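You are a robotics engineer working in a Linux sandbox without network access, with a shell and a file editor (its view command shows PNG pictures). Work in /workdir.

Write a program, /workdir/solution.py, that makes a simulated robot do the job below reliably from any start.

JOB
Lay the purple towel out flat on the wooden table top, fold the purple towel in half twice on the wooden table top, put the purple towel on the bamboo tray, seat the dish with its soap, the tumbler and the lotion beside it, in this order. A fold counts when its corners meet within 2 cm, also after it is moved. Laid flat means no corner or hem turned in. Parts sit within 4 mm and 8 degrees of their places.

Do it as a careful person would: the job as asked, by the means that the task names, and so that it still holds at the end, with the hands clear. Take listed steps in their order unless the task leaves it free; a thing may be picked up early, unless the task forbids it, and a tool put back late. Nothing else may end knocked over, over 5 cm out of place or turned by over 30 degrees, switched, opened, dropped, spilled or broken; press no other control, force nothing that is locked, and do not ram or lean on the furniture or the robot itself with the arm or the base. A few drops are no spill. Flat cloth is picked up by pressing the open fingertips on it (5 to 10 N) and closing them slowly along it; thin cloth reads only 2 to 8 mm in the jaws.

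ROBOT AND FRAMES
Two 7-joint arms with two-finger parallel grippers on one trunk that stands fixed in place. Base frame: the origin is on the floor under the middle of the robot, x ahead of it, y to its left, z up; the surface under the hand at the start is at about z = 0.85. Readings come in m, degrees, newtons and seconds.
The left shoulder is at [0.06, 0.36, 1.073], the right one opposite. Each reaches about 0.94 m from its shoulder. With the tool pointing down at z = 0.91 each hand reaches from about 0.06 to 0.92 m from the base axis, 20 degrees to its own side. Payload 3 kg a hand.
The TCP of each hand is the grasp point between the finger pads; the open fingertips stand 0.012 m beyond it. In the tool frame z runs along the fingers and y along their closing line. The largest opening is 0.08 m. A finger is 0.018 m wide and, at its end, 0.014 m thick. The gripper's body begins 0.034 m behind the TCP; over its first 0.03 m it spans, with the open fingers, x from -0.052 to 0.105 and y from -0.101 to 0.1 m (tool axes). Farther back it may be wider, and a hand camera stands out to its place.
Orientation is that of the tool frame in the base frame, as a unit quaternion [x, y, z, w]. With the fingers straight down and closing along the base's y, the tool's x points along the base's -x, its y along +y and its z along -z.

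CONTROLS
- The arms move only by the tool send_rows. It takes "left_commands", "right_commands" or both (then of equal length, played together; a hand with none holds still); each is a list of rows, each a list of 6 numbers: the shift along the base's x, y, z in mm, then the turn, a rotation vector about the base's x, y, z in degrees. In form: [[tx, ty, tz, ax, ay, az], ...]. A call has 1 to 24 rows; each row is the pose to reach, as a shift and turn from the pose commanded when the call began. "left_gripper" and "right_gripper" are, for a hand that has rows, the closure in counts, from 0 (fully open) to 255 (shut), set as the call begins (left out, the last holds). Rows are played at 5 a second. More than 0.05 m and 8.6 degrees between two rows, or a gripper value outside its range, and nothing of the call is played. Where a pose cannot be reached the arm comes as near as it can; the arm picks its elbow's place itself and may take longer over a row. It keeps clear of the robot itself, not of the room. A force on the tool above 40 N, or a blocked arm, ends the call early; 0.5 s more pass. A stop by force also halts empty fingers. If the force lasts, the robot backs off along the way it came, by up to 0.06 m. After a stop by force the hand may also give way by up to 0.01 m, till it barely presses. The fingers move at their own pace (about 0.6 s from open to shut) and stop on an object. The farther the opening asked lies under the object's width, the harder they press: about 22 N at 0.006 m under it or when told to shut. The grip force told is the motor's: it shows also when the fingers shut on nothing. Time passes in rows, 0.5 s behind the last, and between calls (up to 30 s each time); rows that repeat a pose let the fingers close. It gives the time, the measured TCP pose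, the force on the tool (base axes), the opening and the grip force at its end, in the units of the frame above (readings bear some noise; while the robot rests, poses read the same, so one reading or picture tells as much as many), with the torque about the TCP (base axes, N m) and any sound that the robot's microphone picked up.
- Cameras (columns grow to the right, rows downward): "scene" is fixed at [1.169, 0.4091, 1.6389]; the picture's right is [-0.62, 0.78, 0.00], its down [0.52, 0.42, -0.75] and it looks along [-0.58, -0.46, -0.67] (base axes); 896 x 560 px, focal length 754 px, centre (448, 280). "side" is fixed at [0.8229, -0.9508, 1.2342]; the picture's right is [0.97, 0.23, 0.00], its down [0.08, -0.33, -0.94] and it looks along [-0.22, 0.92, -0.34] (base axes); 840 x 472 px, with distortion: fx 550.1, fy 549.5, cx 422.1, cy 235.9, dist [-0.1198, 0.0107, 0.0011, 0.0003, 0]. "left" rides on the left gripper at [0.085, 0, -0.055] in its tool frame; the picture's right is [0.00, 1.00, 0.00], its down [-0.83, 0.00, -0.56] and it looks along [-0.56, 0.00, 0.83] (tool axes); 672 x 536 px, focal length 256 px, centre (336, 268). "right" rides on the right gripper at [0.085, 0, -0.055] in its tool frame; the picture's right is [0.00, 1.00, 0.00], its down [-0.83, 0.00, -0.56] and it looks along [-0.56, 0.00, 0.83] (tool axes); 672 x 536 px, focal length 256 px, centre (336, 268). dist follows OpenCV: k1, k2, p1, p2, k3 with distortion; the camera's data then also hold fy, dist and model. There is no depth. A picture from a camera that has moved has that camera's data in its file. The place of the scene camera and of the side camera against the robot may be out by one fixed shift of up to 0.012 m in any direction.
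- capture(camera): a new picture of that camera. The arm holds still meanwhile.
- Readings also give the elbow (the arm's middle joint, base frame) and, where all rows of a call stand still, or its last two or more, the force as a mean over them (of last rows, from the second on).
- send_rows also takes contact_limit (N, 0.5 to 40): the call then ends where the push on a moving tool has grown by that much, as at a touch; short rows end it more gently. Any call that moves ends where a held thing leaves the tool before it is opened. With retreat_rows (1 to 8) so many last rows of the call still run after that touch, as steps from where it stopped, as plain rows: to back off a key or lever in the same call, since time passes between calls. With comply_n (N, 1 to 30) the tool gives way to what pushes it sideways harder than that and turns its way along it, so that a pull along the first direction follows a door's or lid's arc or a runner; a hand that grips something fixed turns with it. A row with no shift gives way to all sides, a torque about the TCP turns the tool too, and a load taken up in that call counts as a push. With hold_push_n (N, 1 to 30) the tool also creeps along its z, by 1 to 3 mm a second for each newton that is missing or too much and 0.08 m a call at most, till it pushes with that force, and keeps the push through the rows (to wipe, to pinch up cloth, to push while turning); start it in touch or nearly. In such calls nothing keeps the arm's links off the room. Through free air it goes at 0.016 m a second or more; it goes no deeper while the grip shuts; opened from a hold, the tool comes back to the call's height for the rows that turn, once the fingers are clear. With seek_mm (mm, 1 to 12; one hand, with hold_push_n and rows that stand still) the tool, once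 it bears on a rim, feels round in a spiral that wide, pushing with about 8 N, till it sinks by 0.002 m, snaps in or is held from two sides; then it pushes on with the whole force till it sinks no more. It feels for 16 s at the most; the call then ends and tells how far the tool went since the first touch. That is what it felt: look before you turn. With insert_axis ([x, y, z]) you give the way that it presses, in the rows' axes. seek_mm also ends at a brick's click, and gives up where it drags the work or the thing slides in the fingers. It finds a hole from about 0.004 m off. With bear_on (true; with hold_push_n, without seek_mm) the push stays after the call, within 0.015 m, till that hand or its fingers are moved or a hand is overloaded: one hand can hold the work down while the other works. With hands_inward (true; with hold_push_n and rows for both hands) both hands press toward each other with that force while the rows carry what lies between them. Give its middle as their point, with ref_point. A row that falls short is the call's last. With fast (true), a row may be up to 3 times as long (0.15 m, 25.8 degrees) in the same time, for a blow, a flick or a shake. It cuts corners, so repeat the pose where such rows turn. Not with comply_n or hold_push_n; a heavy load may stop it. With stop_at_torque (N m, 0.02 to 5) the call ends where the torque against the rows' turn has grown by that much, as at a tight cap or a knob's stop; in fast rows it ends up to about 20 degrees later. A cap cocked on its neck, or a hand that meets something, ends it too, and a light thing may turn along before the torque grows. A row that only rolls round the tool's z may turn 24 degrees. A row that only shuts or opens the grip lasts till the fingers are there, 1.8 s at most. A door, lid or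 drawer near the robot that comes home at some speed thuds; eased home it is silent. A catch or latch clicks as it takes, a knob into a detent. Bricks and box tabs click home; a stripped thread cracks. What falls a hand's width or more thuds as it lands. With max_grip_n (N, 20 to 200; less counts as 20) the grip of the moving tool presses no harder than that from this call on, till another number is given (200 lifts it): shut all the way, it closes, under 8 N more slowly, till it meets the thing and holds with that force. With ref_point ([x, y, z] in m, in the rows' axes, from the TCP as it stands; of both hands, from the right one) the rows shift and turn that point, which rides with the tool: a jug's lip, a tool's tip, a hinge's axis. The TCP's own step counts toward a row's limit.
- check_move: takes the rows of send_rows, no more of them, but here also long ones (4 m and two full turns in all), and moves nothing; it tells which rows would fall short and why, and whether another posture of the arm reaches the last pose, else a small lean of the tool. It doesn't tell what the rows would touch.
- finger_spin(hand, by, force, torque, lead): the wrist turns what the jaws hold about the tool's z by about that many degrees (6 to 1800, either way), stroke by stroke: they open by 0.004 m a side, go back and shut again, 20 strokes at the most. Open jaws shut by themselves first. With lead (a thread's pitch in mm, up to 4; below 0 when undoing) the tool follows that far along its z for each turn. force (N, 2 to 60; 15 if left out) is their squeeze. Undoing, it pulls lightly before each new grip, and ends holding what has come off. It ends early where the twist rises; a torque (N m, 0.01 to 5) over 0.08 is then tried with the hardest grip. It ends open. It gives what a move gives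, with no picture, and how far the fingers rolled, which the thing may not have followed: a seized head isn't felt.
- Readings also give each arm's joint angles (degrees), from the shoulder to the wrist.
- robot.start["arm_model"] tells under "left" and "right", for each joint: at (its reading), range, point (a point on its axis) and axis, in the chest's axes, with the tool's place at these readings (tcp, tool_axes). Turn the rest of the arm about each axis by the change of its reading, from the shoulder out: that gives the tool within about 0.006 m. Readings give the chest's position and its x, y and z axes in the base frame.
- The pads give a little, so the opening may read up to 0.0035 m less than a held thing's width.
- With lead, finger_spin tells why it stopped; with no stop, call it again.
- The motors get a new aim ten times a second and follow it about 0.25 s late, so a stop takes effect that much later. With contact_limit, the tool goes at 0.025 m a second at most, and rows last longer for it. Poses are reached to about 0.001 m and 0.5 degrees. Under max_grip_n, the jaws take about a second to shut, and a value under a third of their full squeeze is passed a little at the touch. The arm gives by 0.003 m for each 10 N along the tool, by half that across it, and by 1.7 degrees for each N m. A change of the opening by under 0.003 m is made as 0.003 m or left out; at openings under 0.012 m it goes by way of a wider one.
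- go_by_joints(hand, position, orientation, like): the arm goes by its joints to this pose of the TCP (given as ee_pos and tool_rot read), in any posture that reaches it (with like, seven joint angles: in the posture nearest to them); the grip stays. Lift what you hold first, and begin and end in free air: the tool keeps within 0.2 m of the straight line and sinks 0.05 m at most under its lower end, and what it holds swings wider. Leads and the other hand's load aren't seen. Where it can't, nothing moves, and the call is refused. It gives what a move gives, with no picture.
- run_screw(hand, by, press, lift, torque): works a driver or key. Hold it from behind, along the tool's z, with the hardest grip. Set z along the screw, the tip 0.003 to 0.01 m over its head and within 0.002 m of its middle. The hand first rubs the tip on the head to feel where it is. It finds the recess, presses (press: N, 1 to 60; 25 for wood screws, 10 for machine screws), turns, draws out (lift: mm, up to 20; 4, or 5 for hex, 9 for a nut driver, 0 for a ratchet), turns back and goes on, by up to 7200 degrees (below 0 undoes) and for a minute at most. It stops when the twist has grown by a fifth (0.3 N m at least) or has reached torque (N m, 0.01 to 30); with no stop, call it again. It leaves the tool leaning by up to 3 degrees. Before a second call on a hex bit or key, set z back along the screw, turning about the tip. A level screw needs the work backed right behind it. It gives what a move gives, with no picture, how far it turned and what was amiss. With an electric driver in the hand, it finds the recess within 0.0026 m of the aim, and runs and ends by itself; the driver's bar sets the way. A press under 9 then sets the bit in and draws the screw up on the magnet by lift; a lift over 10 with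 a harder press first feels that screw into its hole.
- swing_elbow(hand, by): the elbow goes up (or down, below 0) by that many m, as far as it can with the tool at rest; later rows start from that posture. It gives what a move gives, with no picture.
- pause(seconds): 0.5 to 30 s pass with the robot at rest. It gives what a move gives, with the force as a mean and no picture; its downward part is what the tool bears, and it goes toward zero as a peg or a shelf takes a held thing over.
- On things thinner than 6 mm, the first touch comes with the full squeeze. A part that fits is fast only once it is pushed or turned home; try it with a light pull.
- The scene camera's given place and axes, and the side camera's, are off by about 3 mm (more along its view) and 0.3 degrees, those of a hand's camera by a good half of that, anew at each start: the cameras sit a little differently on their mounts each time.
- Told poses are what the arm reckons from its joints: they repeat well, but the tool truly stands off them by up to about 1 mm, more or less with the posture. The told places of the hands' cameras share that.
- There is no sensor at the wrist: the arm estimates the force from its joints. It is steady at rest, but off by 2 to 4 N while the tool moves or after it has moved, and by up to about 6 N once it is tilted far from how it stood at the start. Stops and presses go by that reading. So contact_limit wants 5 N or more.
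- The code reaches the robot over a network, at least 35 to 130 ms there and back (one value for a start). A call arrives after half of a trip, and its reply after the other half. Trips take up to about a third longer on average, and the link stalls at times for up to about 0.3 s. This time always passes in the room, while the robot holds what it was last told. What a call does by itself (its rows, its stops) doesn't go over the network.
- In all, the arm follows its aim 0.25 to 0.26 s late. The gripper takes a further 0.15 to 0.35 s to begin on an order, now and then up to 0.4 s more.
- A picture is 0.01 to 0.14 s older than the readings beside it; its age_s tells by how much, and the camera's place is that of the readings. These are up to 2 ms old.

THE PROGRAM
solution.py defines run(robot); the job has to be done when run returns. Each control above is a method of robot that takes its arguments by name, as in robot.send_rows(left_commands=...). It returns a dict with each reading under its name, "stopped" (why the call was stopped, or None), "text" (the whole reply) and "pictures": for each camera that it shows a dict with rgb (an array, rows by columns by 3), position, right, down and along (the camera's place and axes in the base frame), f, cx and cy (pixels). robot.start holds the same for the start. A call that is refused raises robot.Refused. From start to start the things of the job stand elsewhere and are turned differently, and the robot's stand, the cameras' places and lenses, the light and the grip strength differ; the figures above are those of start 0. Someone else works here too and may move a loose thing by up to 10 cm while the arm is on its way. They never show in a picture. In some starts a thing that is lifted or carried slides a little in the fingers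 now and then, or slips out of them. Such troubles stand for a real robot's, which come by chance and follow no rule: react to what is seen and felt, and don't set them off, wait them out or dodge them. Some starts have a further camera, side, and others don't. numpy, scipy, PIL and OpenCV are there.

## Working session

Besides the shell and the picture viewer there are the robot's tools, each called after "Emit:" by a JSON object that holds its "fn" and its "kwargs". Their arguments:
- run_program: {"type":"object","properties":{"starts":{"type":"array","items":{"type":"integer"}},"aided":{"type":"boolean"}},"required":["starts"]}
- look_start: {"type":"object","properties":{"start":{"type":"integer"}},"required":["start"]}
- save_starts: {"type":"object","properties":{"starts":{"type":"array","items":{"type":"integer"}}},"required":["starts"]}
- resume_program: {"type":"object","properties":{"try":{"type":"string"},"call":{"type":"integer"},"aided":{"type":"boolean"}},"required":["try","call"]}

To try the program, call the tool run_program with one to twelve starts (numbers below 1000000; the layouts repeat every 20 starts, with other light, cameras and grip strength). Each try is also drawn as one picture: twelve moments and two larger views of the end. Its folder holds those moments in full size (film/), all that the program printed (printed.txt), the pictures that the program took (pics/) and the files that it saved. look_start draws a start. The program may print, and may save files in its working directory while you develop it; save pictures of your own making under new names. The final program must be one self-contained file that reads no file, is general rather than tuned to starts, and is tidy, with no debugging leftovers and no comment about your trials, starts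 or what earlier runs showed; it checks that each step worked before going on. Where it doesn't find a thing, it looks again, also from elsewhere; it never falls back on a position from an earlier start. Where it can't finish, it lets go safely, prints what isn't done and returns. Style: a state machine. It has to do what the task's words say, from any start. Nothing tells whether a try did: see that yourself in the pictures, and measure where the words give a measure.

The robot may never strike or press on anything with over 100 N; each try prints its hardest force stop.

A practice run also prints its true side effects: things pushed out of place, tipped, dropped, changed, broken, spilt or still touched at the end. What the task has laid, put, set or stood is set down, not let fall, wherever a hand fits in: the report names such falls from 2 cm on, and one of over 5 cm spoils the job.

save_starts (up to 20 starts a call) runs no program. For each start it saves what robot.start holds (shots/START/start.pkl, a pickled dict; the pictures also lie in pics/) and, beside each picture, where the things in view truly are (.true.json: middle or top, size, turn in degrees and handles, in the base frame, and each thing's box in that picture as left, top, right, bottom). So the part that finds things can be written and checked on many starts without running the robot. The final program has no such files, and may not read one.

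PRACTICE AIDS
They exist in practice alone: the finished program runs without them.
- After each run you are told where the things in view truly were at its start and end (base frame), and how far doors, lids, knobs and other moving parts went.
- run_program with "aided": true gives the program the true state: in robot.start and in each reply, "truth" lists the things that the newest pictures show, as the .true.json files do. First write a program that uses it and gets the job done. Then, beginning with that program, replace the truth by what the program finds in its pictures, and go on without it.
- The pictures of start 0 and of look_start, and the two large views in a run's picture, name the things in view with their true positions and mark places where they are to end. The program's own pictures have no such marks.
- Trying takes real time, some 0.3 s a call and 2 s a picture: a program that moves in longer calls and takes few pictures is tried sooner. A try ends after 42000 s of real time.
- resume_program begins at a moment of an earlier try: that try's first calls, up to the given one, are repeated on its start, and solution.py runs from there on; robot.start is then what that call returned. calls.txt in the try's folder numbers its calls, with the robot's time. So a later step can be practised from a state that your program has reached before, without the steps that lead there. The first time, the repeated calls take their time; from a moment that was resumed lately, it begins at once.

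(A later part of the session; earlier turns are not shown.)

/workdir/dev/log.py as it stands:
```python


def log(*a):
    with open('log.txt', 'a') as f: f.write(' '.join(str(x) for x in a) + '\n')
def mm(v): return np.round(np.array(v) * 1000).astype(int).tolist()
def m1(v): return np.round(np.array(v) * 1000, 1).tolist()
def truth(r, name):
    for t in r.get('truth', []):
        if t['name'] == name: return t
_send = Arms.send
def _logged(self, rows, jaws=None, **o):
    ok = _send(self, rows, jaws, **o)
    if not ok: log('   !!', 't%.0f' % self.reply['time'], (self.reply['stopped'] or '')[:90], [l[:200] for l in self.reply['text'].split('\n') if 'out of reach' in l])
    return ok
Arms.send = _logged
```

Emit:
{"fn": "run_program", "kwargs": {"starts": [6,18,13,3]}}

```text
start 6: the program ran to its end; ended at 4 s after 19 calls; force stops 0; side effects: none; picture: runs/027_start6/film.png
truly, at the start (base frame, m): purple towel middle [0.517, 0.452, 0.862], its own corners [[0.513, 0.309, 0.853], [0.519, 0.306, 0.871], [0.573, 0.584, 0.878], [0.5, 0.601, 0.853]], 30% lying open; wooden table top top [0.785, -0.15, 0.85], turned -90.0 degrees; bamboo tray top [0.665, -0.167, 0.856], turned -90.0 degrees; ribbed soap dish middle [0.47, -0.107, 0.864], turned -5.0 degrees; guest soap middle [0.462, -0.211, 0.867], turned -60.0 degrees; teal tumbler middle [0.455, -0.293, 0.894], turned -95.0 degrees; guest lotion bottle middle [0.45, -0.358, 0.894], turned -95.0 degrees; guest goods tray middle [0.461, -0.219, 0.854], turned -95.0 degrees; bamboo guest tray middle [0.665, -0.22, 0.863], turned -90.0 degrees; worn brush head middle [0.898, 0.15, 1.043], turned -90.0 degrees; toothbrush button middle [0.885, 0.15, 0.95], slid to -0.0 (shut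 0.0, open 0.003); foundation brush middle [0.81, 0.307, 0.857], turned 87.0 degrees; new brush head middle [0.862, 0.1, 0.892], turned 90.0 degrees; electric toothbrush middle [0.9, 0.15, 0.925], turned -90.0 degrees; powder brush middle [0.85, 0.307, 0.86], turned 94.0 degrees; pink tablet middle [0.73, 0.464, 0.857], turned 90.0 degrees
truly, at the end (base frame, m): purple towel middle [0.517, 0.452, 0.862], its own corners [[0.513, 0.309, 0.853], [0.519, 0.306, 0.871], [0.573, 0.584, 0.878], [0.5, 0.601, 0.853]], 30% lying open; wooden table top top [0.785, -0.15, 0.85], turned -90.0 degrees; bamboo tray top [0.665, -0.167, 0.856], turned -90.0 degrees; ribbed soap dish middle [0.47, -0.107, 0.864], turned -5.0 degrees; guest soap middle [0.462, -0.211, 0.867], turned -60.0 degrees; teal tumbler middle [0.455, -0.293, 0.894], turned -95.0 degrees; guest lotion bottle middle [0.45, -0.358, 0.894], turned -95.0 degrees; guest goods tray middle [0.461, -0.219, 0.854], turned -95.0 degrees; bamboo guest tray middle [0.665, -0.22, 0.863], turned -90.0 degrees; foundation brush middle [0.81, 0.307, 0.857], turned 87.0 degrees; pink tablet middle [0.73, 0.464, 0.857], turned 90.0 degrees; orange tablet middle [0.709, 0.485, 0.857], turned 90.0 degrees; tablet dish middle [0.73, 0.485, 0.857], turned 90.0 degrees; new brush head middle [0.862, 0.1, 0.892], turned 90.0 degrees; toothbrush button middle [0.885, 0.15, 0.95], slid to -0.0 (shut 0.0, open 0.003); powder brush middle [0.85, 0.307, 0.86], turned 94.0 degrees
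truly, parts that move: toothbrush button slides from 0 (shut) to 3 (open) mm: -0 at the start, -0 to -0 on the way, -0 at the end

start 18: the program ran to its end; ended at 4 s after 19 calls; force stops 0; side effects: none; picture: runs/027_start18/film.png
truly, at the start (base frame, m): purple towel middle [0.548, 0.47, 0.862], its own corners [[0.604, 0.338, 0.853], [0.611, 0.338, 0.871], [0.543, 0.613, 0.877], [0.471, 0.598, 0.853]], 31% lying open; wooden table top top [0.785, -0.1, 0.85], turned -90.0 degrees; bamboo tray top [0.665, -0.116, 0.856], turned -90.0 degrees; ribbed soap dish middle [0.459, -0.057, 0.864], turned -4.0 degrees; guest soap middle [0.453, -0.16, 0.867], turned -59.0 degrees; teal tumbler middle [0.447, -0.242, 0.894], turned -94.0 degrees; guest lotion bottle middle [0.443, -0.308, 0.894], turned -94.0 degrees; bamboo guest tray middle [0.665, -0.17, 0.863], turned -90.0 degrees; guest goods tray middle [0.452, -0.168, 0.854], turned -94.0 degrees; orange tablet middle [0.709, 0.535, 0.857], turned 90.0 degrees; pink tablet middle [0.73, 0.514, 0.857], turned 90.0 degrees; foundation brush middle [0.81, 0.357, 0.857], turned 87.0 degrees; tablet dish middle [0.73, 0.535, 0.857], turned 90.0 degrees
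truly, at the end (base frame, m): purple towel middle [0.548, 0.47, 0.862], its own corners [[0.604, 0.338, 0.853], [0.611, 0.338, 0.871], [0.543, 0.613, 0.877], [0.471, 0.598, 0.853]], 31% lying open; wooden table top top [0.785, -0.1, 0.85], turned -90.0 degrees; bamboo tray top [0.665, -0.116, 0.856], turned -90.0 degrees; ribbed soap dish middle [0.459, -0.057, 0.864], turned -4.0 degrees; guest soap middle [0.453, -0.16, 0.867], turned -59.0 degrees; teal tumbler middle [0.447, -0.242, 0.894], turned -94.0 degrees; guest lotion bottle middle [0.443, -0.308, 0.894], turned -94.0 degrees; guest goods tray middle [0.452, -0.168, 0.854], turned -94.0 degrees; bamboo guest tray middle [0.665, -0.17, 0.863], turned -90.0 degrees; foundation brush middle [0.81, 0.357, 0.857], turned 87.0 degrees; pink tablet middle [0.73, 0.514, 0.857], turned 90.0 degrees; orange tablet middle [0.709, 0.535, 0.857], turned 90.0 degrees; tablet dish middle [0.73, 0.535, 0.857], turned 90.0 degrees; new brush head middle [0.862, 0.15, 0.892], turned 90.0 degrees; toothbrush button middle [0.885, 0.2, 0.95], slid to -0.0 (shut 0.0, open 0.003); powder brush middle [0.85, 0.357, 0.86], turned 94.0 degrees
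truly, parts that move: toothbrush button slides from 0 (shut) to 3 (open) mm: -0 at the start, -0 to -0 on the way, -0 at the end

start 13: the program ran to its end; ended at 4 s after 19 calls; force stops 0; side effects: none; picture: runs/027_start13/film.png
truly, at the start (base frame, m): purple towel middle [0.53, 0.363, 0.862], its own corners [[0.511, 0.222, 0.853], [0.517, 0.217, 0.871], [0.599, 0.489, 0.877], [0.529, 0.513, 0.853]], 31% lying open; wooden table top top [0.785, -0.2, 0.85], turned -90.0 degrees; bamboo tray top [0.665, -0.217, 0.856], turned -90.0 degrees; ribbed soap dish middle [0.443, -0.162, 0.864], turned 2.0 degrees; guest soap middle [0.44, -0.243, 0.867], turned 98.0 degrees; teal tumbler middle [0.449, -0.348, 0.894], turned -88.0 degrees; guest lotion bottle middle [0.444, -0.42, 0.894], turned -165.0 degrees; worn brush head middle [0.898, 0.1, 1.043], turned -90.0 degrees; toothbrush button middle [0.885, 0.1, 0.95], slid to -0.0 (shut 0.0, open 0.003); foundation brush middle [0.81, 0.257, 0.857], turned 87.0 degrees; electric toothbrush middle [0.9, 0.1, 0.925], turned -90.0 degrees; new brush head middle [0.862, 0.05, 0.892], turned 90.0 degrees; powder brush middle [0.85, 0.257, 0.86], turned 94.0 degrees; guest goods tray middle [0.447, -0.274, 0.854], turned -88.0 degrees; pink tablet middle [0.73, 0.414, 0.857], turned 90.0 degrees; bamboo guest tray middle [0.665, -0.27, 0.863], turned -90.0 degrees
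truly, at the end (base frame, m): purple towel middle [0.53, 0.363, 0.862], its own corners [[0.511, 0.222, 0.853], [0.517, 0.217, 0.871], [0.599, 0.489, 0.877], [0.529, 0.513, 0.853]], 31% lying open; wooden table top top [0.785, -0.2, 0.85], turned -90.0 degrees; bamboo tray top [0.665, -0.217, 0.856], turned -90.0 degrees; ribbed soap dish middle [0.443, -0.162, 0.864], turned 2.0 degrees; guest soap middle [0.44, -0.243, 0.867], turned 98.0 degrees; teal tumbler middle [0.449, -0.348, 0.894], turned -88.0 degrees; guest lotion bottle middle [0.444, -0.42, 0.894], turned -165.0 degrees; guest goods tray middle [0.447, -0.274, 0.854], turned -88.0 degrees; bamboo guest tray middle [0.665, -0.27, 0.863], turned -90.0 degrees; foundation brush middle [0.81, 0.257, 0.857], turned 87.0 degrees; pink tablet middle [0.73, 0.414, 0.857], turned 90.0 degrees; orange tablet middle [0.709, 0.435, 0.857], turned 90.0 degrees; tablet dish middle [0.73, 0.435, 0.857], turned 90.0 degrees; new brush head middle [0.862, 0.05, 0.892], turned 90.0 degrees; toothbrush button middle [0.885, 0.1, 0.95], slid to -0.0 (shut 0.0, open 0.003); powder brush middle [0.85, 0.257, 0.86], turned 94.0 degrees
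truly, parts that move: toothbrush button slides from 0 (shut) to 3 (open) mm: -0 at the start, -0 to -0 on the way, -0 at the end

start 3: the program ran to its end; ended at 19 s after 12 calls; force stops 0; side effects: none; picture: runs/027_start3/film.png
truly, at the start (base frame, m): purple towel middle [0.565, 0.33, 0.862], its own corners [[0.61, 0.194, 0.853], [0.617, 0.193, 0.871], [0.572, 0.473, 0.877], [0.498, 0.464, 0.853]], 31% lying open; wooden table top top [0.835, -0.2, 0.85], turned -90.0 degrees; bamboo tray top [0.715, -0.216, 0.856], turned -90.0 degrees; ribbed soap dish middle [0.519, -0.174, 0.864], turned -2.0 degrees; guest soap middle [0.515, -0.278, 0.867], turned -57.0 degrees; teal tumbler middle [0.512, -0.36, 0.894], turned -92.0 degrees; guest lotion bottle middle [0.51, -0.426, 0.894], turned -92.0 degrees; guest goods tray middle [0.515, -0.286, 0.854], turned -92.0 degrees; bamboo guest tray middle [0.715, -0.27, 0.863], turned -90.0 degrees; worn brush head middle [0.948, 0.1, 1.043], turned -90.0 degrees; toothbrush button middle [0.935, 0.1, 0.95], slid to -0.0 (shut 0.0, open 0.003); foundation brush middle [0.86, 0.257, 0.857], turned 87.0 degrees; pink tablet middle [0.78, 0.414, 0.857], turned 90.0 degrees; powder brush middle [0.9, 0.257, 0.86], turned 94.0 degrees; electric toothbrush middle [0.95, 0.1, 0.925], turned -90.0 degrees; orange tablet middle [0.759, 0.435, 0.857], turned 90.0 degrees
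truly, at the end (base frame, m): purple towel middle [0.565, 0.33, 0.862], its own corners [[0.61, 0.194, 0.853], [0.617, 0.193, 0.871], [0.572, 0.473, 0.877], [0.498, 0.464, 0.853]], 31% lying open; wooden table top top [0.835, -0.2, 0.85], turned -90.0 degrees; bamboo tray top [0.715, -0.216, 0.856], turned -90.0 degrees; ribbed soap dish middle [0.519, -0.174, 0.864], turned -2.0 degrees; guest soap middle [0.515, -0.278, 0.867], turned -57.0 degrees; teal tumbler middle [0.512, -0.36, 0.894], turned -92.0 degrees; guest lotion bottle middle [0.51, -0.426, 0.894], turned -92.0 degrees; guest goods tray middle [0.515, -0.286, 0.854], turned -92.0 degrees; bamboo guest tray middle [0.715, -0.27, 0.863], turned -90.0 degrees; worn brush head middle [0.948, 0.1, 1.043], turned -90.0 degrees; toothbrush button middle [0.935, 0.1, 0.95], slid to -0.0 (shut 0.0, open 0.003); foundation brush middle [0.86, 0.257, 0.857], turned 87.0 degrees; pink tablet middle [0.78, 0.414, 0.857], turned 90.0 degrees; powder brush middle [0.9, 0.257, 0.86], turned 94.0 degrees; electric toothbrush middle [0.95, 0.1, 0.925], turned -90.0 degrees; orange tablet middle [0.759, 0.435, 0.857], turned 90.0 degrees
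truly, parts that move: toothbrush button slides from 0 (shut) to 3 (open) mm: -0 at the start, -0 to -0 on the way, -0 at the end; tweezers leg turns from 6 (shut) to 0 (open) degrees: -0 at the start, -0 to -0 on the way, -0 at the end; nail lamp start button slides from 0 (shut) to 3 (open) mm: -0 at the start, -0 to -0 on the way, -0 at the end
```

```bash
cd /workdir && cat runs/027_start3/log.txt | cut -c1-200; head -5 runs/027_start18/log.txt
```

```text
start 3
see [2, -9, 2, 129, 0, 60, 3]
88 [14, 1, 8, 137, -1, 42, -66] 4.3
150 [-4, 15, 2, 117, 0, 48, -152] 6.5
180 [-7, 15, 6, 118, -2, 47, -180] 7.9
180 [-8, 6, 6, 125, -1, 49, -181] 8.9
150 [-5, -9, 8, 128, 2, 60, -148] 10.4
120 [-7, -9, 10, 128, 2, 60, -118] 11.8
90 [-9, -9, 12, 129, 2, 60, -88] 13.2
60 [-10, -9, 13, 129, 2, 60, -58] 14.7
30 [-12, -9, 15, 129, 3, 60, -28] 16.1
0 [-14, -9, 17, 128, 3, 60, 1] 17.5
[1, -8, 2, 128, 0, 60, 3] time: 18.8
left_ee_pos: [0.6511, 0.2008, 1.1584]
left_tool_rot: [-0.001, 1.0, 0.0, 0.0]
left_wrist_force: [-0.2, 0.4, 0.5]
left_torque: [-0.14, 0.0, -0.05]
left_opening: 0.08
left_grasp_force: 0.0
left_joint angles: [10.8, 9.1, 4.6, 94.0, -0.7, 76.9, 15.6]
left_elbow: [0.1881, 0.3287, 1.372]
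right_e
start 18
see [18, -15, -6, 141, -2, 54, -77] [28, 16, 20, 104, -6, 61, -40]
F1 45 8 left hand would fall short: row 1, 2, 3, 5, 7, 8, 9, 10 (row 1: joint 4 at its end (1 is at the shoulder); short by 0.053 m and 14.0 degrees; another posture of the arm reaches the last pose)
F1 45 0 left hand would fall short: row 1, 2, 3, 4, 5, 6, 7 (row 1: joint 4 at its end (1 is at the shoulder); short by 0.056 m and 15.0 degrees; another posture of the arm reaches the last pose)
F1 45 -8 left hand would fall short: row 1, 2, 3, 4, 5, 6, 7 (row 1: the arm would meet the robot's body; short by 0.051 m and 14.0 degrees; another posture of the arm reaches the last pose)
```

```bash
cd /workdir; wc -l src/*.py; cat dev/mk.sh
```

```text
  173 src/a_motion.py
  106 src/b_view.py
  320 src/c_models.py
  137 src/d_towel.py
  111 src/e_plan.py
  647 src/f_job.py
 1494 total
mk () 
{ 
    ( echo "import json";
    echo "STARTS = $1";
    shift;
    cat src/a_motion.py dev/log.py dev/idmap.py "$@" ) > solution.py;
    python -c "import ast;ast.parse(open('solution.py').read())"
}
full () { ( echo "import json"; cat src/*.py dev/log.py dev/idmap.py dev/wrap.py "$@" ) > solution.py; python -c "import ast;ast.parse(open('solution.py').read())"; }
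lg () { for d in runs/$1_*; do echo "== $d"; grep -v '^PIC' $d/log.txt | cut -c1-${2:-220}; done; }
lg () { for d in runs/$1*; do echo "== $d"; egrep '^(S |  P|   [a-z!]|[A-Za-z]*Error)' $d/log.txt | sed 's/call <[^>]*> //' | cut -c1-${2:-220}; done; }
ex () { P="$1"; shift; full "$@"; echo "$P" | tr ';' '\n' >> solution.py; python -c "import ast;ast.parse(open('solution.py').read())"; }
```

```bash
cd /workdir; cat src/a_motion.py src/b_view.py
```

```text
import itertools
import math
from collections import Counter
from dataclasses import dataclass, replace

import cv2
import numpy as np
from scipy import ndimage
from scipy.spatial.transform import Rotation

TABLE_Z = 0.85
LEFT, RIGHT = "left", "right"
BOTH = (LEFT, RIGHT)
SHOULDER = {LEFT: np.array([0.06, 0.36]), RIGHT: np.array([0.06, -0.36])}
FULL_OPENING = 0.08
FINGERTIP = 0.012


class StepFailed(Exception):
    """A step did not give the result that the next one needs."""


def vec(*values):
    return np.array(values, float)


def unit(v):
    return v / np.linalg.norm(v)


def heading(degrees):
    return vec(math.cos(math.radians(degrees)), math.sin(math.radians(degrees)))


def bearing(v):
    return math.degrees(math.atan2(v[1], v[0]))


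def left_of(v):
    return vec(-v[1], v[0])


def wrap(degrees, period=360.0, around=0.0):
    return (degrees - around + period / 2) % period - period / 2 + around


# ---------------------------------------------------------------- motion

FINGERS_DOWN = Rotation.from_quat([0, 1, 0, 0])


@dataclass(frozen=True)
class Pose:
    """A tool pose: place, height over the table, turn about the vertical, lean of the fingers.

    At yaw 0 the jaws close along y and the camera is on the robot's side.
    The lean is a horizontal vector, in degrees, toward which the fingers point.
    """
    xy: np.ndarray
    height: float
    yaw: float = 0.0
    lean: np.ndarray = (0.0, 0.0)

    @property
    def point(self):
        return vec(*self.xy, TABLE_Z + self.height)

    @property
    def rotation(self):
        tip = Rotation.from_rotvec([self.lean[1], -self.lean[0], 0], degrees=True)
        return tip * Rotation.from_euler("z", self.yaw, degrees=True) * FINGERS_DOWN

    @staticmethod
    def measured(point, quaternion, near_yaw):
        rotation = Rotation.from_quat(quaternion)
        fingers = rotation.apply([0, 0, 1])
        spread = math.hypot(fingers[0], fingers[1])
        lean = fingers[:2] / max(spread, 1e-9) * math.degrees(math.atan2(spread, -fingers[2]))
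        upright = Rotation.from_rotvec([-lean[1], lean[0], 0], degrees=True) * rotation
        yaw = wrap(bearing(upright.apply([-1, 0, 0])), around=near_yaw)
        return Pose(vec(*point[:2]), point[2] - TABLE_Z, yaw, lean)

    def at(self, height):
        return replace(self, height=height)

    def moved(self, by=(0.0, 0.0), up=0.0):
        return replace(self, xy=self.xy + np.asarray(by), height=self.height + up)

    def toward(self, other, share):
        def mix(a, b):
            return np.asarray(a) + (np.asarray(b) - np.asarray(a)) * share
        return Pose(mix(self.xy, other.xy), float(mix(self.height, other.height)),
                    float(mix(self.yaw, other.yaw)), mix(self.lean, other.lean))

    def rows_to(self, other, step):
        turn = abs(other.yaw - self.yaw) + np.linalg.norm(np.subtract(other.lean, self.lean))
        return max(1, math.ceil(np.linalg.norm(other.point - self.point) / step), math.ceil(turn / 8.0))


def stretch(hand, xy):
    return float(np.linalg.norm(xy - SHOULDER[hand]))


def lean_needed(hand, xy, height):
    """How far the fingers must lean away from the shoulder to get there."""
    distance = stretch(hand, xy) + np.interp(height, [0.1, 0.2, 0.3, 0.4], [0, 0.02, 0.05, 0.1])
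    return float(np.interp(distance, [0.79, 0.84, 0.88, 0.905], [0, 15, 30, 45]))


def within_reach(hand, pose):
    """The pose, leaning outward if it is too far for upright fingers."""
    outward = unit(pose.xy - SHOULDER[hand])
    needed = lean_needed(hand, pose.xy, pose.height)
    missing = max(0.0, needed - np.dot(pose.lean, outward)) if needed else 0.0
    return replace(pose, lean=np.asarray(pose.lean) + outward * missing)


class Arms:
    """Moves both hands through absolute poses and keeps the latest readings."""

    def __init__(self, robot):
        self.robot = robot
        self.pose = {hand: Pose(vec(0, 0), 0) for hand in BOTH}
        self.note(robot.start)

    def note(self, reply):
        self.reply = reply
        for hand in BOTH:
            self.pose[hand] = Pose.measured(
                reply[hand + "_ee_pos"], reply[hand + "_tool_rot"], self.pose[hand].yaw)

    def opening(self, hand):
        return self.reply[hand + "_opening"]

    def send(self, rows, jaws=None, **options):
        """One call; True if all of it was played."""
        for hand, poses in rows.items():
            now = self.pose[hand]
            options[hand + "_commands"] = [
                [*((pose.point - now.point) * 1000).tolist(),
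                 *(pose.rotation * now.rotation.inv()).as_rotvec(degrees=True).tolist()]
                for pose in poses]
            if jaws is not None:
                options[hand + "_gripper"] = round(255 * (1 - min(jaws, FULL_OPENING) / FULL_OPENING))
        self.note(self.robot.send_rows(**options))
        return not self.reply["stopped"] and "out of reach" not in self.reply["text"]

    def try_move(self, *stations, step=0.045, dwell=0, **options):
        """Goes through the stations, each a dict of hand and pose; False if cut short."""
        rows = {hand: [self.pose[hand]] for hand in stations[0]}
        for station in stations:
            count = max(rows[hand][-1].rows_to(pose, step) for hand, pose in station.items())
            for hand, pose in station.items():
                start = rows[hand][-1]
                rows[hand] += [start.toward(pose, (k + 1) / count) for k in range(count)]
        rows = {hand: poses[1:] + poses[-1:] * dwell for hand, poses in rows.items()}
        total = len(next(iter(rows.values())))
        size = math.ceil(total / math.ceil(total / 24))
        for first in range(0, total, size):
            if not self.send({hand: poses[first:first + size] for hand, poses in rows.items()}, **options):
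                return False
            options.pop("jaws", None)
        return True

    def move(self, *stations, **options):
        if not self.try_move(*stations, **options):
            raise StepFailed(self.reply["stopped"] or "a pose was out of reach")

    def stay(self, hands, rows=1, **options):
        return self.send({hand: [self.pose[hand]] * rows for hand in hands}, **options)

    def raised(self, hands, up, by=(0.0, 0.0)):
        return {hand: self.pose[hand].moved(by, up) for hand in hands}


# ---------------------------------------------------------------- pictures

def lift(xy, height):
    """Points on a level at this height over the table."""
    xy = np.asarray(xy, float)
    return np.concatenate([xy, np.full((*xy.shape[:-1], 1), TABLE_Z + height)], -1)


def box(xs, ys, zs):
    return np.array([(x, y, z) for x in xs for y in ys for z in zs], float)


def ramp(values, zero, one):
    return np.clip((values - zero) / (one - zero), 0, 1)


def sample(image, pixels):
    """The image between its pixels; zero outside it."""
    places = [pixels[..., 1] - 0.5, pixels[..., 0] - 0.5]
    return ndimage.map_coordinates(image, places, order=1)


@dataclass(frozen=True)
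class Grid:
    """Square cells over a patch of the table; rows run along x and columns along y."""
    low: np.ndarray
    high: np.ndarray
    cell: float

    def points(self, height):
        xs, ys = (np.arange(a, b, self.cell) for a, b in zip(self.low, self.high))
        return lift(np.stack(np.meshgrid(xs, ys, indexing="ij"), -1), height)

    def xy(self, cells):
        return self.low + self.cell * np.asarray(cells)


class View:
    """A picture of a hand's camera, with how much each pixel looks like each material."""

    def __init__(self, picture, hand_pose, opening, mount, wood):
        self.told_position = np.asarray(picture["position"], float)
        self.told_axes = np.array([picture["right"], picture["down"], picture["along"]], float)
        self.focal, self.centre = picture["f"], vec(picture["cx"], picture["cy"])
        self.remount(mount)
        self.clear = self.beside_hand(picture["rgb"].shape[:2], hand_pose, opening)
        self.colour = cv2.GaussianBlur(picture["rgb"].astype(np.float32), (0, 0), 0.7)
        colour = np.log(self.colour + 4)
        channels = np.array([colour[..., 0] - colour[..., 1], colour[..., 2] - colour[..., 1], colour[..., 1]])
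        self.wood = self.find_wood(channels) if wood is None else wood
        self.looks = self.materials(*(channels - self.wood[:, None, None]))

    def remount(self, mount):
        """Corrects the told camera by a shift and a turn in its own axes."""
        self.position = self.told_position + mount[:3] @ self.told_axes
        self.axes = Rotation.from_rotvec(mount[3:]).as_matrix() @ self.told_axes

    def project(self, points):
        local = (points - self.position) @ self.axes.T
        return self.centre + self.focal * local[..., :2] / np.maximum(local[..., 2:], 1e-3)

    def at(self, material, points):
        return sample(self.looks[material], self.project(points))

    def sees(self, points):
        return sample(self.clear, self.project(points)) > 0.99

    def beside_hand(self, size, hand_pose, opening):
        parts = [box((-0.028, 0.024), (-0.1, 0.1), (-0.036, -0.05))]
        for side in (-1, 1):
            parts.append(np.vstack([
                box((-0.009, 0.009), side * (opening / 2 + vec(-0.001, 0.015)), (0.0115,)),
                box((-0.01, 0.011), side * (opening / 2 + vec(-0.001, 0.03)), (-0.034,))]))
        clear = np.ones(size, np.float32)
        for part in parts:
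            pixels = self.project(hand_pose.point + hand_pose.rotation.apply(part))
            cv2.fillConvexPoly(clear, cv2.convexHull(pixels.astype(np.int32)), 0)
        return clear

    def find_wood(self, channels):
        """The colour of the table top, in a picture that shows much of it."""
        red, blue, _ = channels
        wood = (red > 0.08) & (red < 0.5) & (blue < -0.27) & (self.clear > 0)
        return np.median(channels[:, wood if wood.mean() > 0.02 else self.clear > 0], axis=1)

    @staticmethod
    def materials(red, blue, light):
        """The channels are logarithms, relative to the wood: red and blue over green, and green."""
        teal = ramp(red, -0.24, -0.42)
        peach = (ramp(blue + red, 0.08, 0.16) * ramp(red, -0.09, -0.04)
                 * ramp(blue, 0.04, 0.1) * ramp(blue, 0.45, 0.35))
        pale = ramp(red, -0.05, -0.08) * ramp(light, -0.15, 0.05) * ramp(blue + red, 0.36, 0.28) * (1 - teal)
        return {
            "light": light,
            "warmth": red - blue,
            "wood": ramp(blue - red - 0.5 * np.maximum(light, -0.3), 0.28, 0.18),
            "purple": ramp(np.minimum(0.95 * blue, blue + 1.2 * red), 0.22, 0.42),
            "teal": np.maximum(teal, ramp(light, -1.8, -2.4) * ramp(red, 0.0, -0.15)),
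            "cream": pale * ramp(blue - red + 0.25 * light, 0.1, 0.17) * ramp(blue - 0.3 * light, 0.27, 0.21),
            "soap": (ramp(red + 0.42 * blue, 0.02, -0.02) * ramp(blue - 0.3 * np.maximum(light, 0), 0.24, 0.16)
                     * ramp(light, -1.0, -0.6) * (1 - teal)),
            "white": pale * ramp(blue, 0.2, 0.27),
            "peach": peach,
            "lotion": np.maximum(peach, pale * ramp(blue, 0.04, 0.12))}
```

```bash
cd /workdir; cat src/d_towel.py src/e_plan.py
```

```text
# ---------------------------------------------------------------- the towel in the pictures

TOWEL_LENGTH, TOWEL_WIDTH = 0.36, 0.3
NEAR, FAR = -1, 1


@dataclass(frozen=True)
class Outline:
    """The towel from above. Ahead is the one of its two axes that lies closer to x."""
    border: np.ndarray
    area: float
    whole: bool

    @property
    def ahead(self):
        return heading(wrap(cv2.minAreaRect(self.border.astype(np.float32))[2], 90))

    def corner(self, far, left):
        """The outermost point toward a corner; far and left are 1 or -1."""
        out = self.border @ (far * self.ahead + left * left_of(self.ahead))
        return self.border[out > out.max() - 0.001].mean(axis=0)

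    @property
    def corners(self):
        """Near right, far right, far left, near left."""
        return np.array([self.corner(*signs) for signs in ((-1, -1), (1, -1), (1, 1), (-1, 1))])

    @property
    def centre(self):
        return np.array(cv2.minAreaRect(self.border.astype(np.float32))[0])

    @property
    def size(self):
        return vec(np.ptp(self.border @ self.ahead), np.ptp(self.border @ left_of(self.ahead)))

    @property
    def sides(self):
        """The lengths of the right, far, left and near sides."""
        return np.linalg.norm(self.corners - np.roll(self.corners, -1, 0), axis=1)

    def measures(self, depth, width, tolerance, either_way=False):
        """True if the sides that run ahead have this depth and the others this width."""
        fits = np.all(abs(self.sides - [depth, width] * 2) < tolerance)
        return bool(fits) or either_way and self.measures(width, depth, tolerance)

    def hem(self, end):
        """For each hand, the point just inside its corner on the hem at the NEAR or FAR end."""
        ys = {RIGHT: self.corner(end, -1)[1] + 0.022, LEFT: self.corner(end, 1)[1] - 0.024}
        return {hand: vec(end * np.max(end * self.border[abs(self.border[:, 1] - y) < 0.005, 0]), y)
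                for hand, y in ys.items()}

    def meeting_point(self, end, layers):
        """The point of a hem that a fold lays on the other hem's, and the way across that hem.

        A towel that is folded once has all its corners on the right.
        """
        right, left = self.corner(end, -1), self.corner(end, 1)
        if layers == 1:
            return (right + left) / 2, -left_of(unit(left - right))
        return right, unit(self.corners[[1, 2]].sum(axis=0) - self.corners[[0, 3]].sum(axis=0))

    def shifted(self, by):
        """The border, moved outward by this much."""
        loop = self.border[::5]
        away = outward(np.roll(loop, -3, 0) - np.roll(loop, 3, 0) + 1e-9)
        return loop + by * away * np.sign(np.sum(away * (loop - self.centre)))

    def still_there(self, views, height, table_edge_x):
        """True if these close views show cloth just inside the outline and none well outside it."""
        for by in (-0.012, 0.03):
            points = lift(self.shifted(by), height)
            points = points[points[:, 0] > table_edge_x + 0.01]
            close = [points[view.sees(points) & (np.linalg.norm(points - view.position, axis=1) < 0.24)]
                     for view in views]
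            purple = np.concatenate([view.at("purple", some) > 0.5 for view, some in zip(views, close)])
            if len(purple) > 20 and np.mean(purple == (by < 0)) < 0.85:
                return False
        return True

    def stands_up(self, views, height):
        """True if one of the views shows cloth well outside the outline, as where a corner is raised."""
        outside = lift(self.shifted(0.014), height)
        return any(np.sum(view.sees(outside) & (view.at("purple", outside) > 0.5)) >= 2 for view in views)


def towel_outline(views, grid, height):
    """The largest purple patch; each spot is judged by the camera that is most nearly over it."""
    points = grid.points(height)
    weights = [view.sees(points) / np.linalg.norm(points - view.position, axis=-1) ** 8 for view in views]
    purple = sum(w * view.at("purple", points) for w, view in zip(weights, views)) / (sum(weights) + 1e-9)
    patch = cv2.morphologyEx((purple > 0.5).astype(np.uint8), cv2.MORPH_OPEN, np.ones((2, 2), np.uint8), anchor=(0, 0))
    contours = cv2.findContours(((purple > 0.5) & (cv2.dilate(patch, np.ones((5, 5), np.uint8)) > 0)).astype(np.uint8),
                                cv2.RETR_EXTERNAL, cv2.CHAIN_APPROX_NONE)[0]
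    if not contours:
        return None
    cells = max(contours, key=cv2.contourArea)
    area = cv2.contourArea(cells) * grid.cell ** 2
    if area < 0.008:
        return None
    cells = cells[:, 0, ::-1]
    unknown = ndimage.maximum_filter(sum(weights) == 0, 5, mode="constant", cval=True)
    return Outline(grid.xy(cells), area, not unknown[cells[:, 0], cells[:, 1]].any())


def best_path(gain):
    """The column in each row that gives the greatest sum, moving one column a row at most."""
    totals = [gain[0]]
    for row in gain[1:]:
        totals.append(row + ndimage.maximum_filter1d(totals[-1], 3))
    path = [int(totals[-1].argmax())]
    for total in totals[-2::-1]:
        low = max(0, path[-1] - 1)
        path.append(low + int(total[low:path[-1] + 2].argmax()))
    return np.array(path[::-1])


def top_hem(view, outline, height):
    """Points along the free hem on top of the bundle, right to left. It casts a shadow on its far side."""
    ahead, left = outline.ahead, left_of(outline.ahead)
    along, across = np.arange(-0.19, 0.19, 0.002), np.arange(-0.09, 0.09, 0.001)
    xy = outline.centre + along[:, None, None] * left + across[None, :, None] * ahead
    light, purple = view.at("light", lift(xy, height)), view.at("purple", lift(xy, height)) > 0.5
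    inside = ndimage.binary_erosion(ndimage.binary_closing(purple, np.ones((3, 5))), np.ones((1, 7)))
    share = np.cumsum(purple, axis=1) / np.maximum(purple.sum(axis=1, keepdims=True), 1)
    step = -ndimage.gaussian_filter(light, (1.2, 1.0), order=(0, 1))
    gain = np.where(inside & (share > 0.45), np.clip(step, 0, 0.04), 0)
    path = best_path(gain)
    rows = np.arange(len(path))
    on_top = np.flatnonzero(purple[rows, np.maximum(path - 5, 0)])
    evidence = gain[rows, path]
    if len(on_top) < 100 or np.mean(evidence[on_top] > 0.01) < 0.5:
        return None
    curve = np.polyfit(along, across[path], 4, w=evidence)
    line = outline.centre + along[:, None] * left + np.polyval(curve, along)[:, None] * ahead
    return line[view.at("purple", lift(line - 0.004 * ahead, height)) > 0.5]


# ---------------------------------------------------------------- room for the hand

@dataclass(frozen=True)
class Block:
    """An upright box or cylinder that reaches from the table up to its top."""
    place: Place
    size: np.ndarray
    top: float
    is_round: bool = False

    @staticmethod
    def around(item, place):
        return Block(Place.upright(place.xy, 0, place.yaw), item.size[:2], place.height + item.size[2], item.is_round)

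    def distance(self, points):
        local = abs(self.place.turn.inv().apply(points - self.place.origin)[:, :2])
        beside = np.linalg.norm(local, axis=1) - self.size[0] / 2 if self.is_round else (local - self.size / 2).max(axis=1)
        return np.maximum(beside, points[:, 2] - TABLE_Z - self.top).min()


def tray_blocks(tray):
    """The walls, the divider and the folded towel."""
    x, y = (Tray.SIZE - Tray.WALL) / 2
    across, along = vec(Tray.SIZE[0], Tray.WALL), vec(Tray.WALL, Tray.SIZE[1])
    parts = [((0, y), across, Tray.HEIGHT), ((0, -y), across, Tray.HEIGHT), ((0, Tray.DIVIDER_Y), across, Tray.HEIGHT),
             ((x, 0), along, Tray.HEIGHT), ((-x, 0), along, Tray.HEIGHT), (Tray.BAY, Tray.BAY_SIZE - 0.03, 0.045)]
    return [Block(Place.upright(tray.of([*centre, 0])[:2], 0, tray.yaw), size, top) for centre, size, top in parts]


def hand_points(opening):
    """Points on the underside of the hand, in the tool's axes."""
    body = [box((-0.028, 0, 0.028), np.linspace(-0.102, 0.102, 21), (-0.034, -0.06)),
            box((-0.052, -0.04), (-0.018, 0, 0.018), (-0.038, -0.06)),
            box(np.linspace(0.04, 0.106, 7), (-0.016, 0, 0.016), (-0.037,))]
    fingers = [box((-0.009, 0, 0.009), side * (opening / 2 + thick * vec(0, 0.5, 1)), (z,)) for side in (-1, 1)
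               for thick, z in ((0.014, FINGERTIP), (0.014, -0.005), (0.021, -0.012), (0.027, -0.018))]
    return np.vstack(body + fingers)


def room(points, blocks):
    return min(block.distance(points) for block in blocks)


def in_hand(pose, points):
    return pose.point + pose.rotation.apply(points)


@dataclass(frozen=True)
class Grasp:
    """How the right hand takes an item and how it is turned at the seat."""
    item: Item
    above_foot: float
    width: float
    turn: float = 0.0
    pitch: float = 0.0
    pick_yaw: float = 0.0
    seat_yaw: float = 0.0

    def yaws(self, place):
        if self.item.is_round:
            return range(-90, 211, 30)
        first = wrap(place.yaw + self.turn, 180, -15)
        return [yaw for yaw in (first, first + 180) if yaw < 215]

    def pose(self, place, near_yaw):
        yaw = near_yaw if self.item.is_round else wrap(place.yaw + self.turn, 180, near_yaw)
        return Pose(place.xy, place.height + self.above_foot, yaw, self.pitch * heading(yaw))


GRASPS = (Grasp(DISH, 0.02, 0.056),
          Grasp(SOAP, 0.025, 0.044), Grasp(SOAP, 0.025, 0.068, turn=90),
          Grasp(TUMBLER, 0.064, 0.056),
          Grasp(LOTION, 0.057, 0.03), Grasp(LOTION, 0.0765, 0.018))
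APPROACH_GAP, RELEASE_GAP = 0.012, 0.008


def plan_grasp(item, place, seat, blocks, avoid):
    """The grasp that leaves most room at both ends with little turning and leaning."""
    def merit(grasp, at, yaw, gap):
        pose = grasp.pose(at, yaw)
        clear = room(in_hand(pose, hand_points(grasp.width + gap)), blocks)
        needed = lean_needed(RIGHT, pose.xy, pose.height + 0.05)
        short = max(0.0, needed - pose.lean @ unit(pose.xy - SHOULDER[RIGHT])) if needed else 0.0
        hidden = room(lift([at.xy - 0.055 * heading(yaw)], 0.065), blocks) < 0.008
        return 1000 * min(clear, 0.005) + 100 * min(clear, 0.02) - short - 2 * hidden

    best = (-np.inf, None)
    choices = enumerate(grasp for grasp in GRASPS if grasp.item is item)
    for (rank, grasp), pitch in itertools.product(choices, (0, -10, 10, -20, 20, -30, 30)):
        grasp = replace(grasp, pitch=pitch)
        picks = {yaw: merit(grasp, place, yaw, APPROACH_GAP) for yaw in grasp.yaws(place)}
        puts = {yaw: merit(grasp, seat, yaw, RELEASE_GAP) for yaw in grasp.yaws(seat)}
        for (pick_yaw, pick), (seat_yaw, put) in itertools.product(picks.items(), puts.items()):
            effort = abs(pitch) / 15 + abs(pick_yaw - seat_yaw) / 90 + abs(seat_yaw - 60) / 200 + 3 * rank
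            tried = any(other.item is item and abs(other.pick_yaw - pick_yaw) < 15 and other.pitch == pitch
                        for other in avoid)
            score = pick + put - effort - 20 * tried
            if score > best[0]:
                best = (score, replace(grasp, pick_yaw=pick_yaw, seat_yaw=seat_yaw))
    return best[1]


def passing_height(start, end, points, blocks):
    """The lowest height at which these points of the tool pass over everything on the way."""
    height = max(start.height, end.height)
    way = [start.toward(end, share) for share in np.linspace(0, 1, 25)]
    while min(room(in_hand(pose.at(height), points), blocks) for pose in way) < 0.015 and height < 0.25:
        height += 0.01
    return height
```

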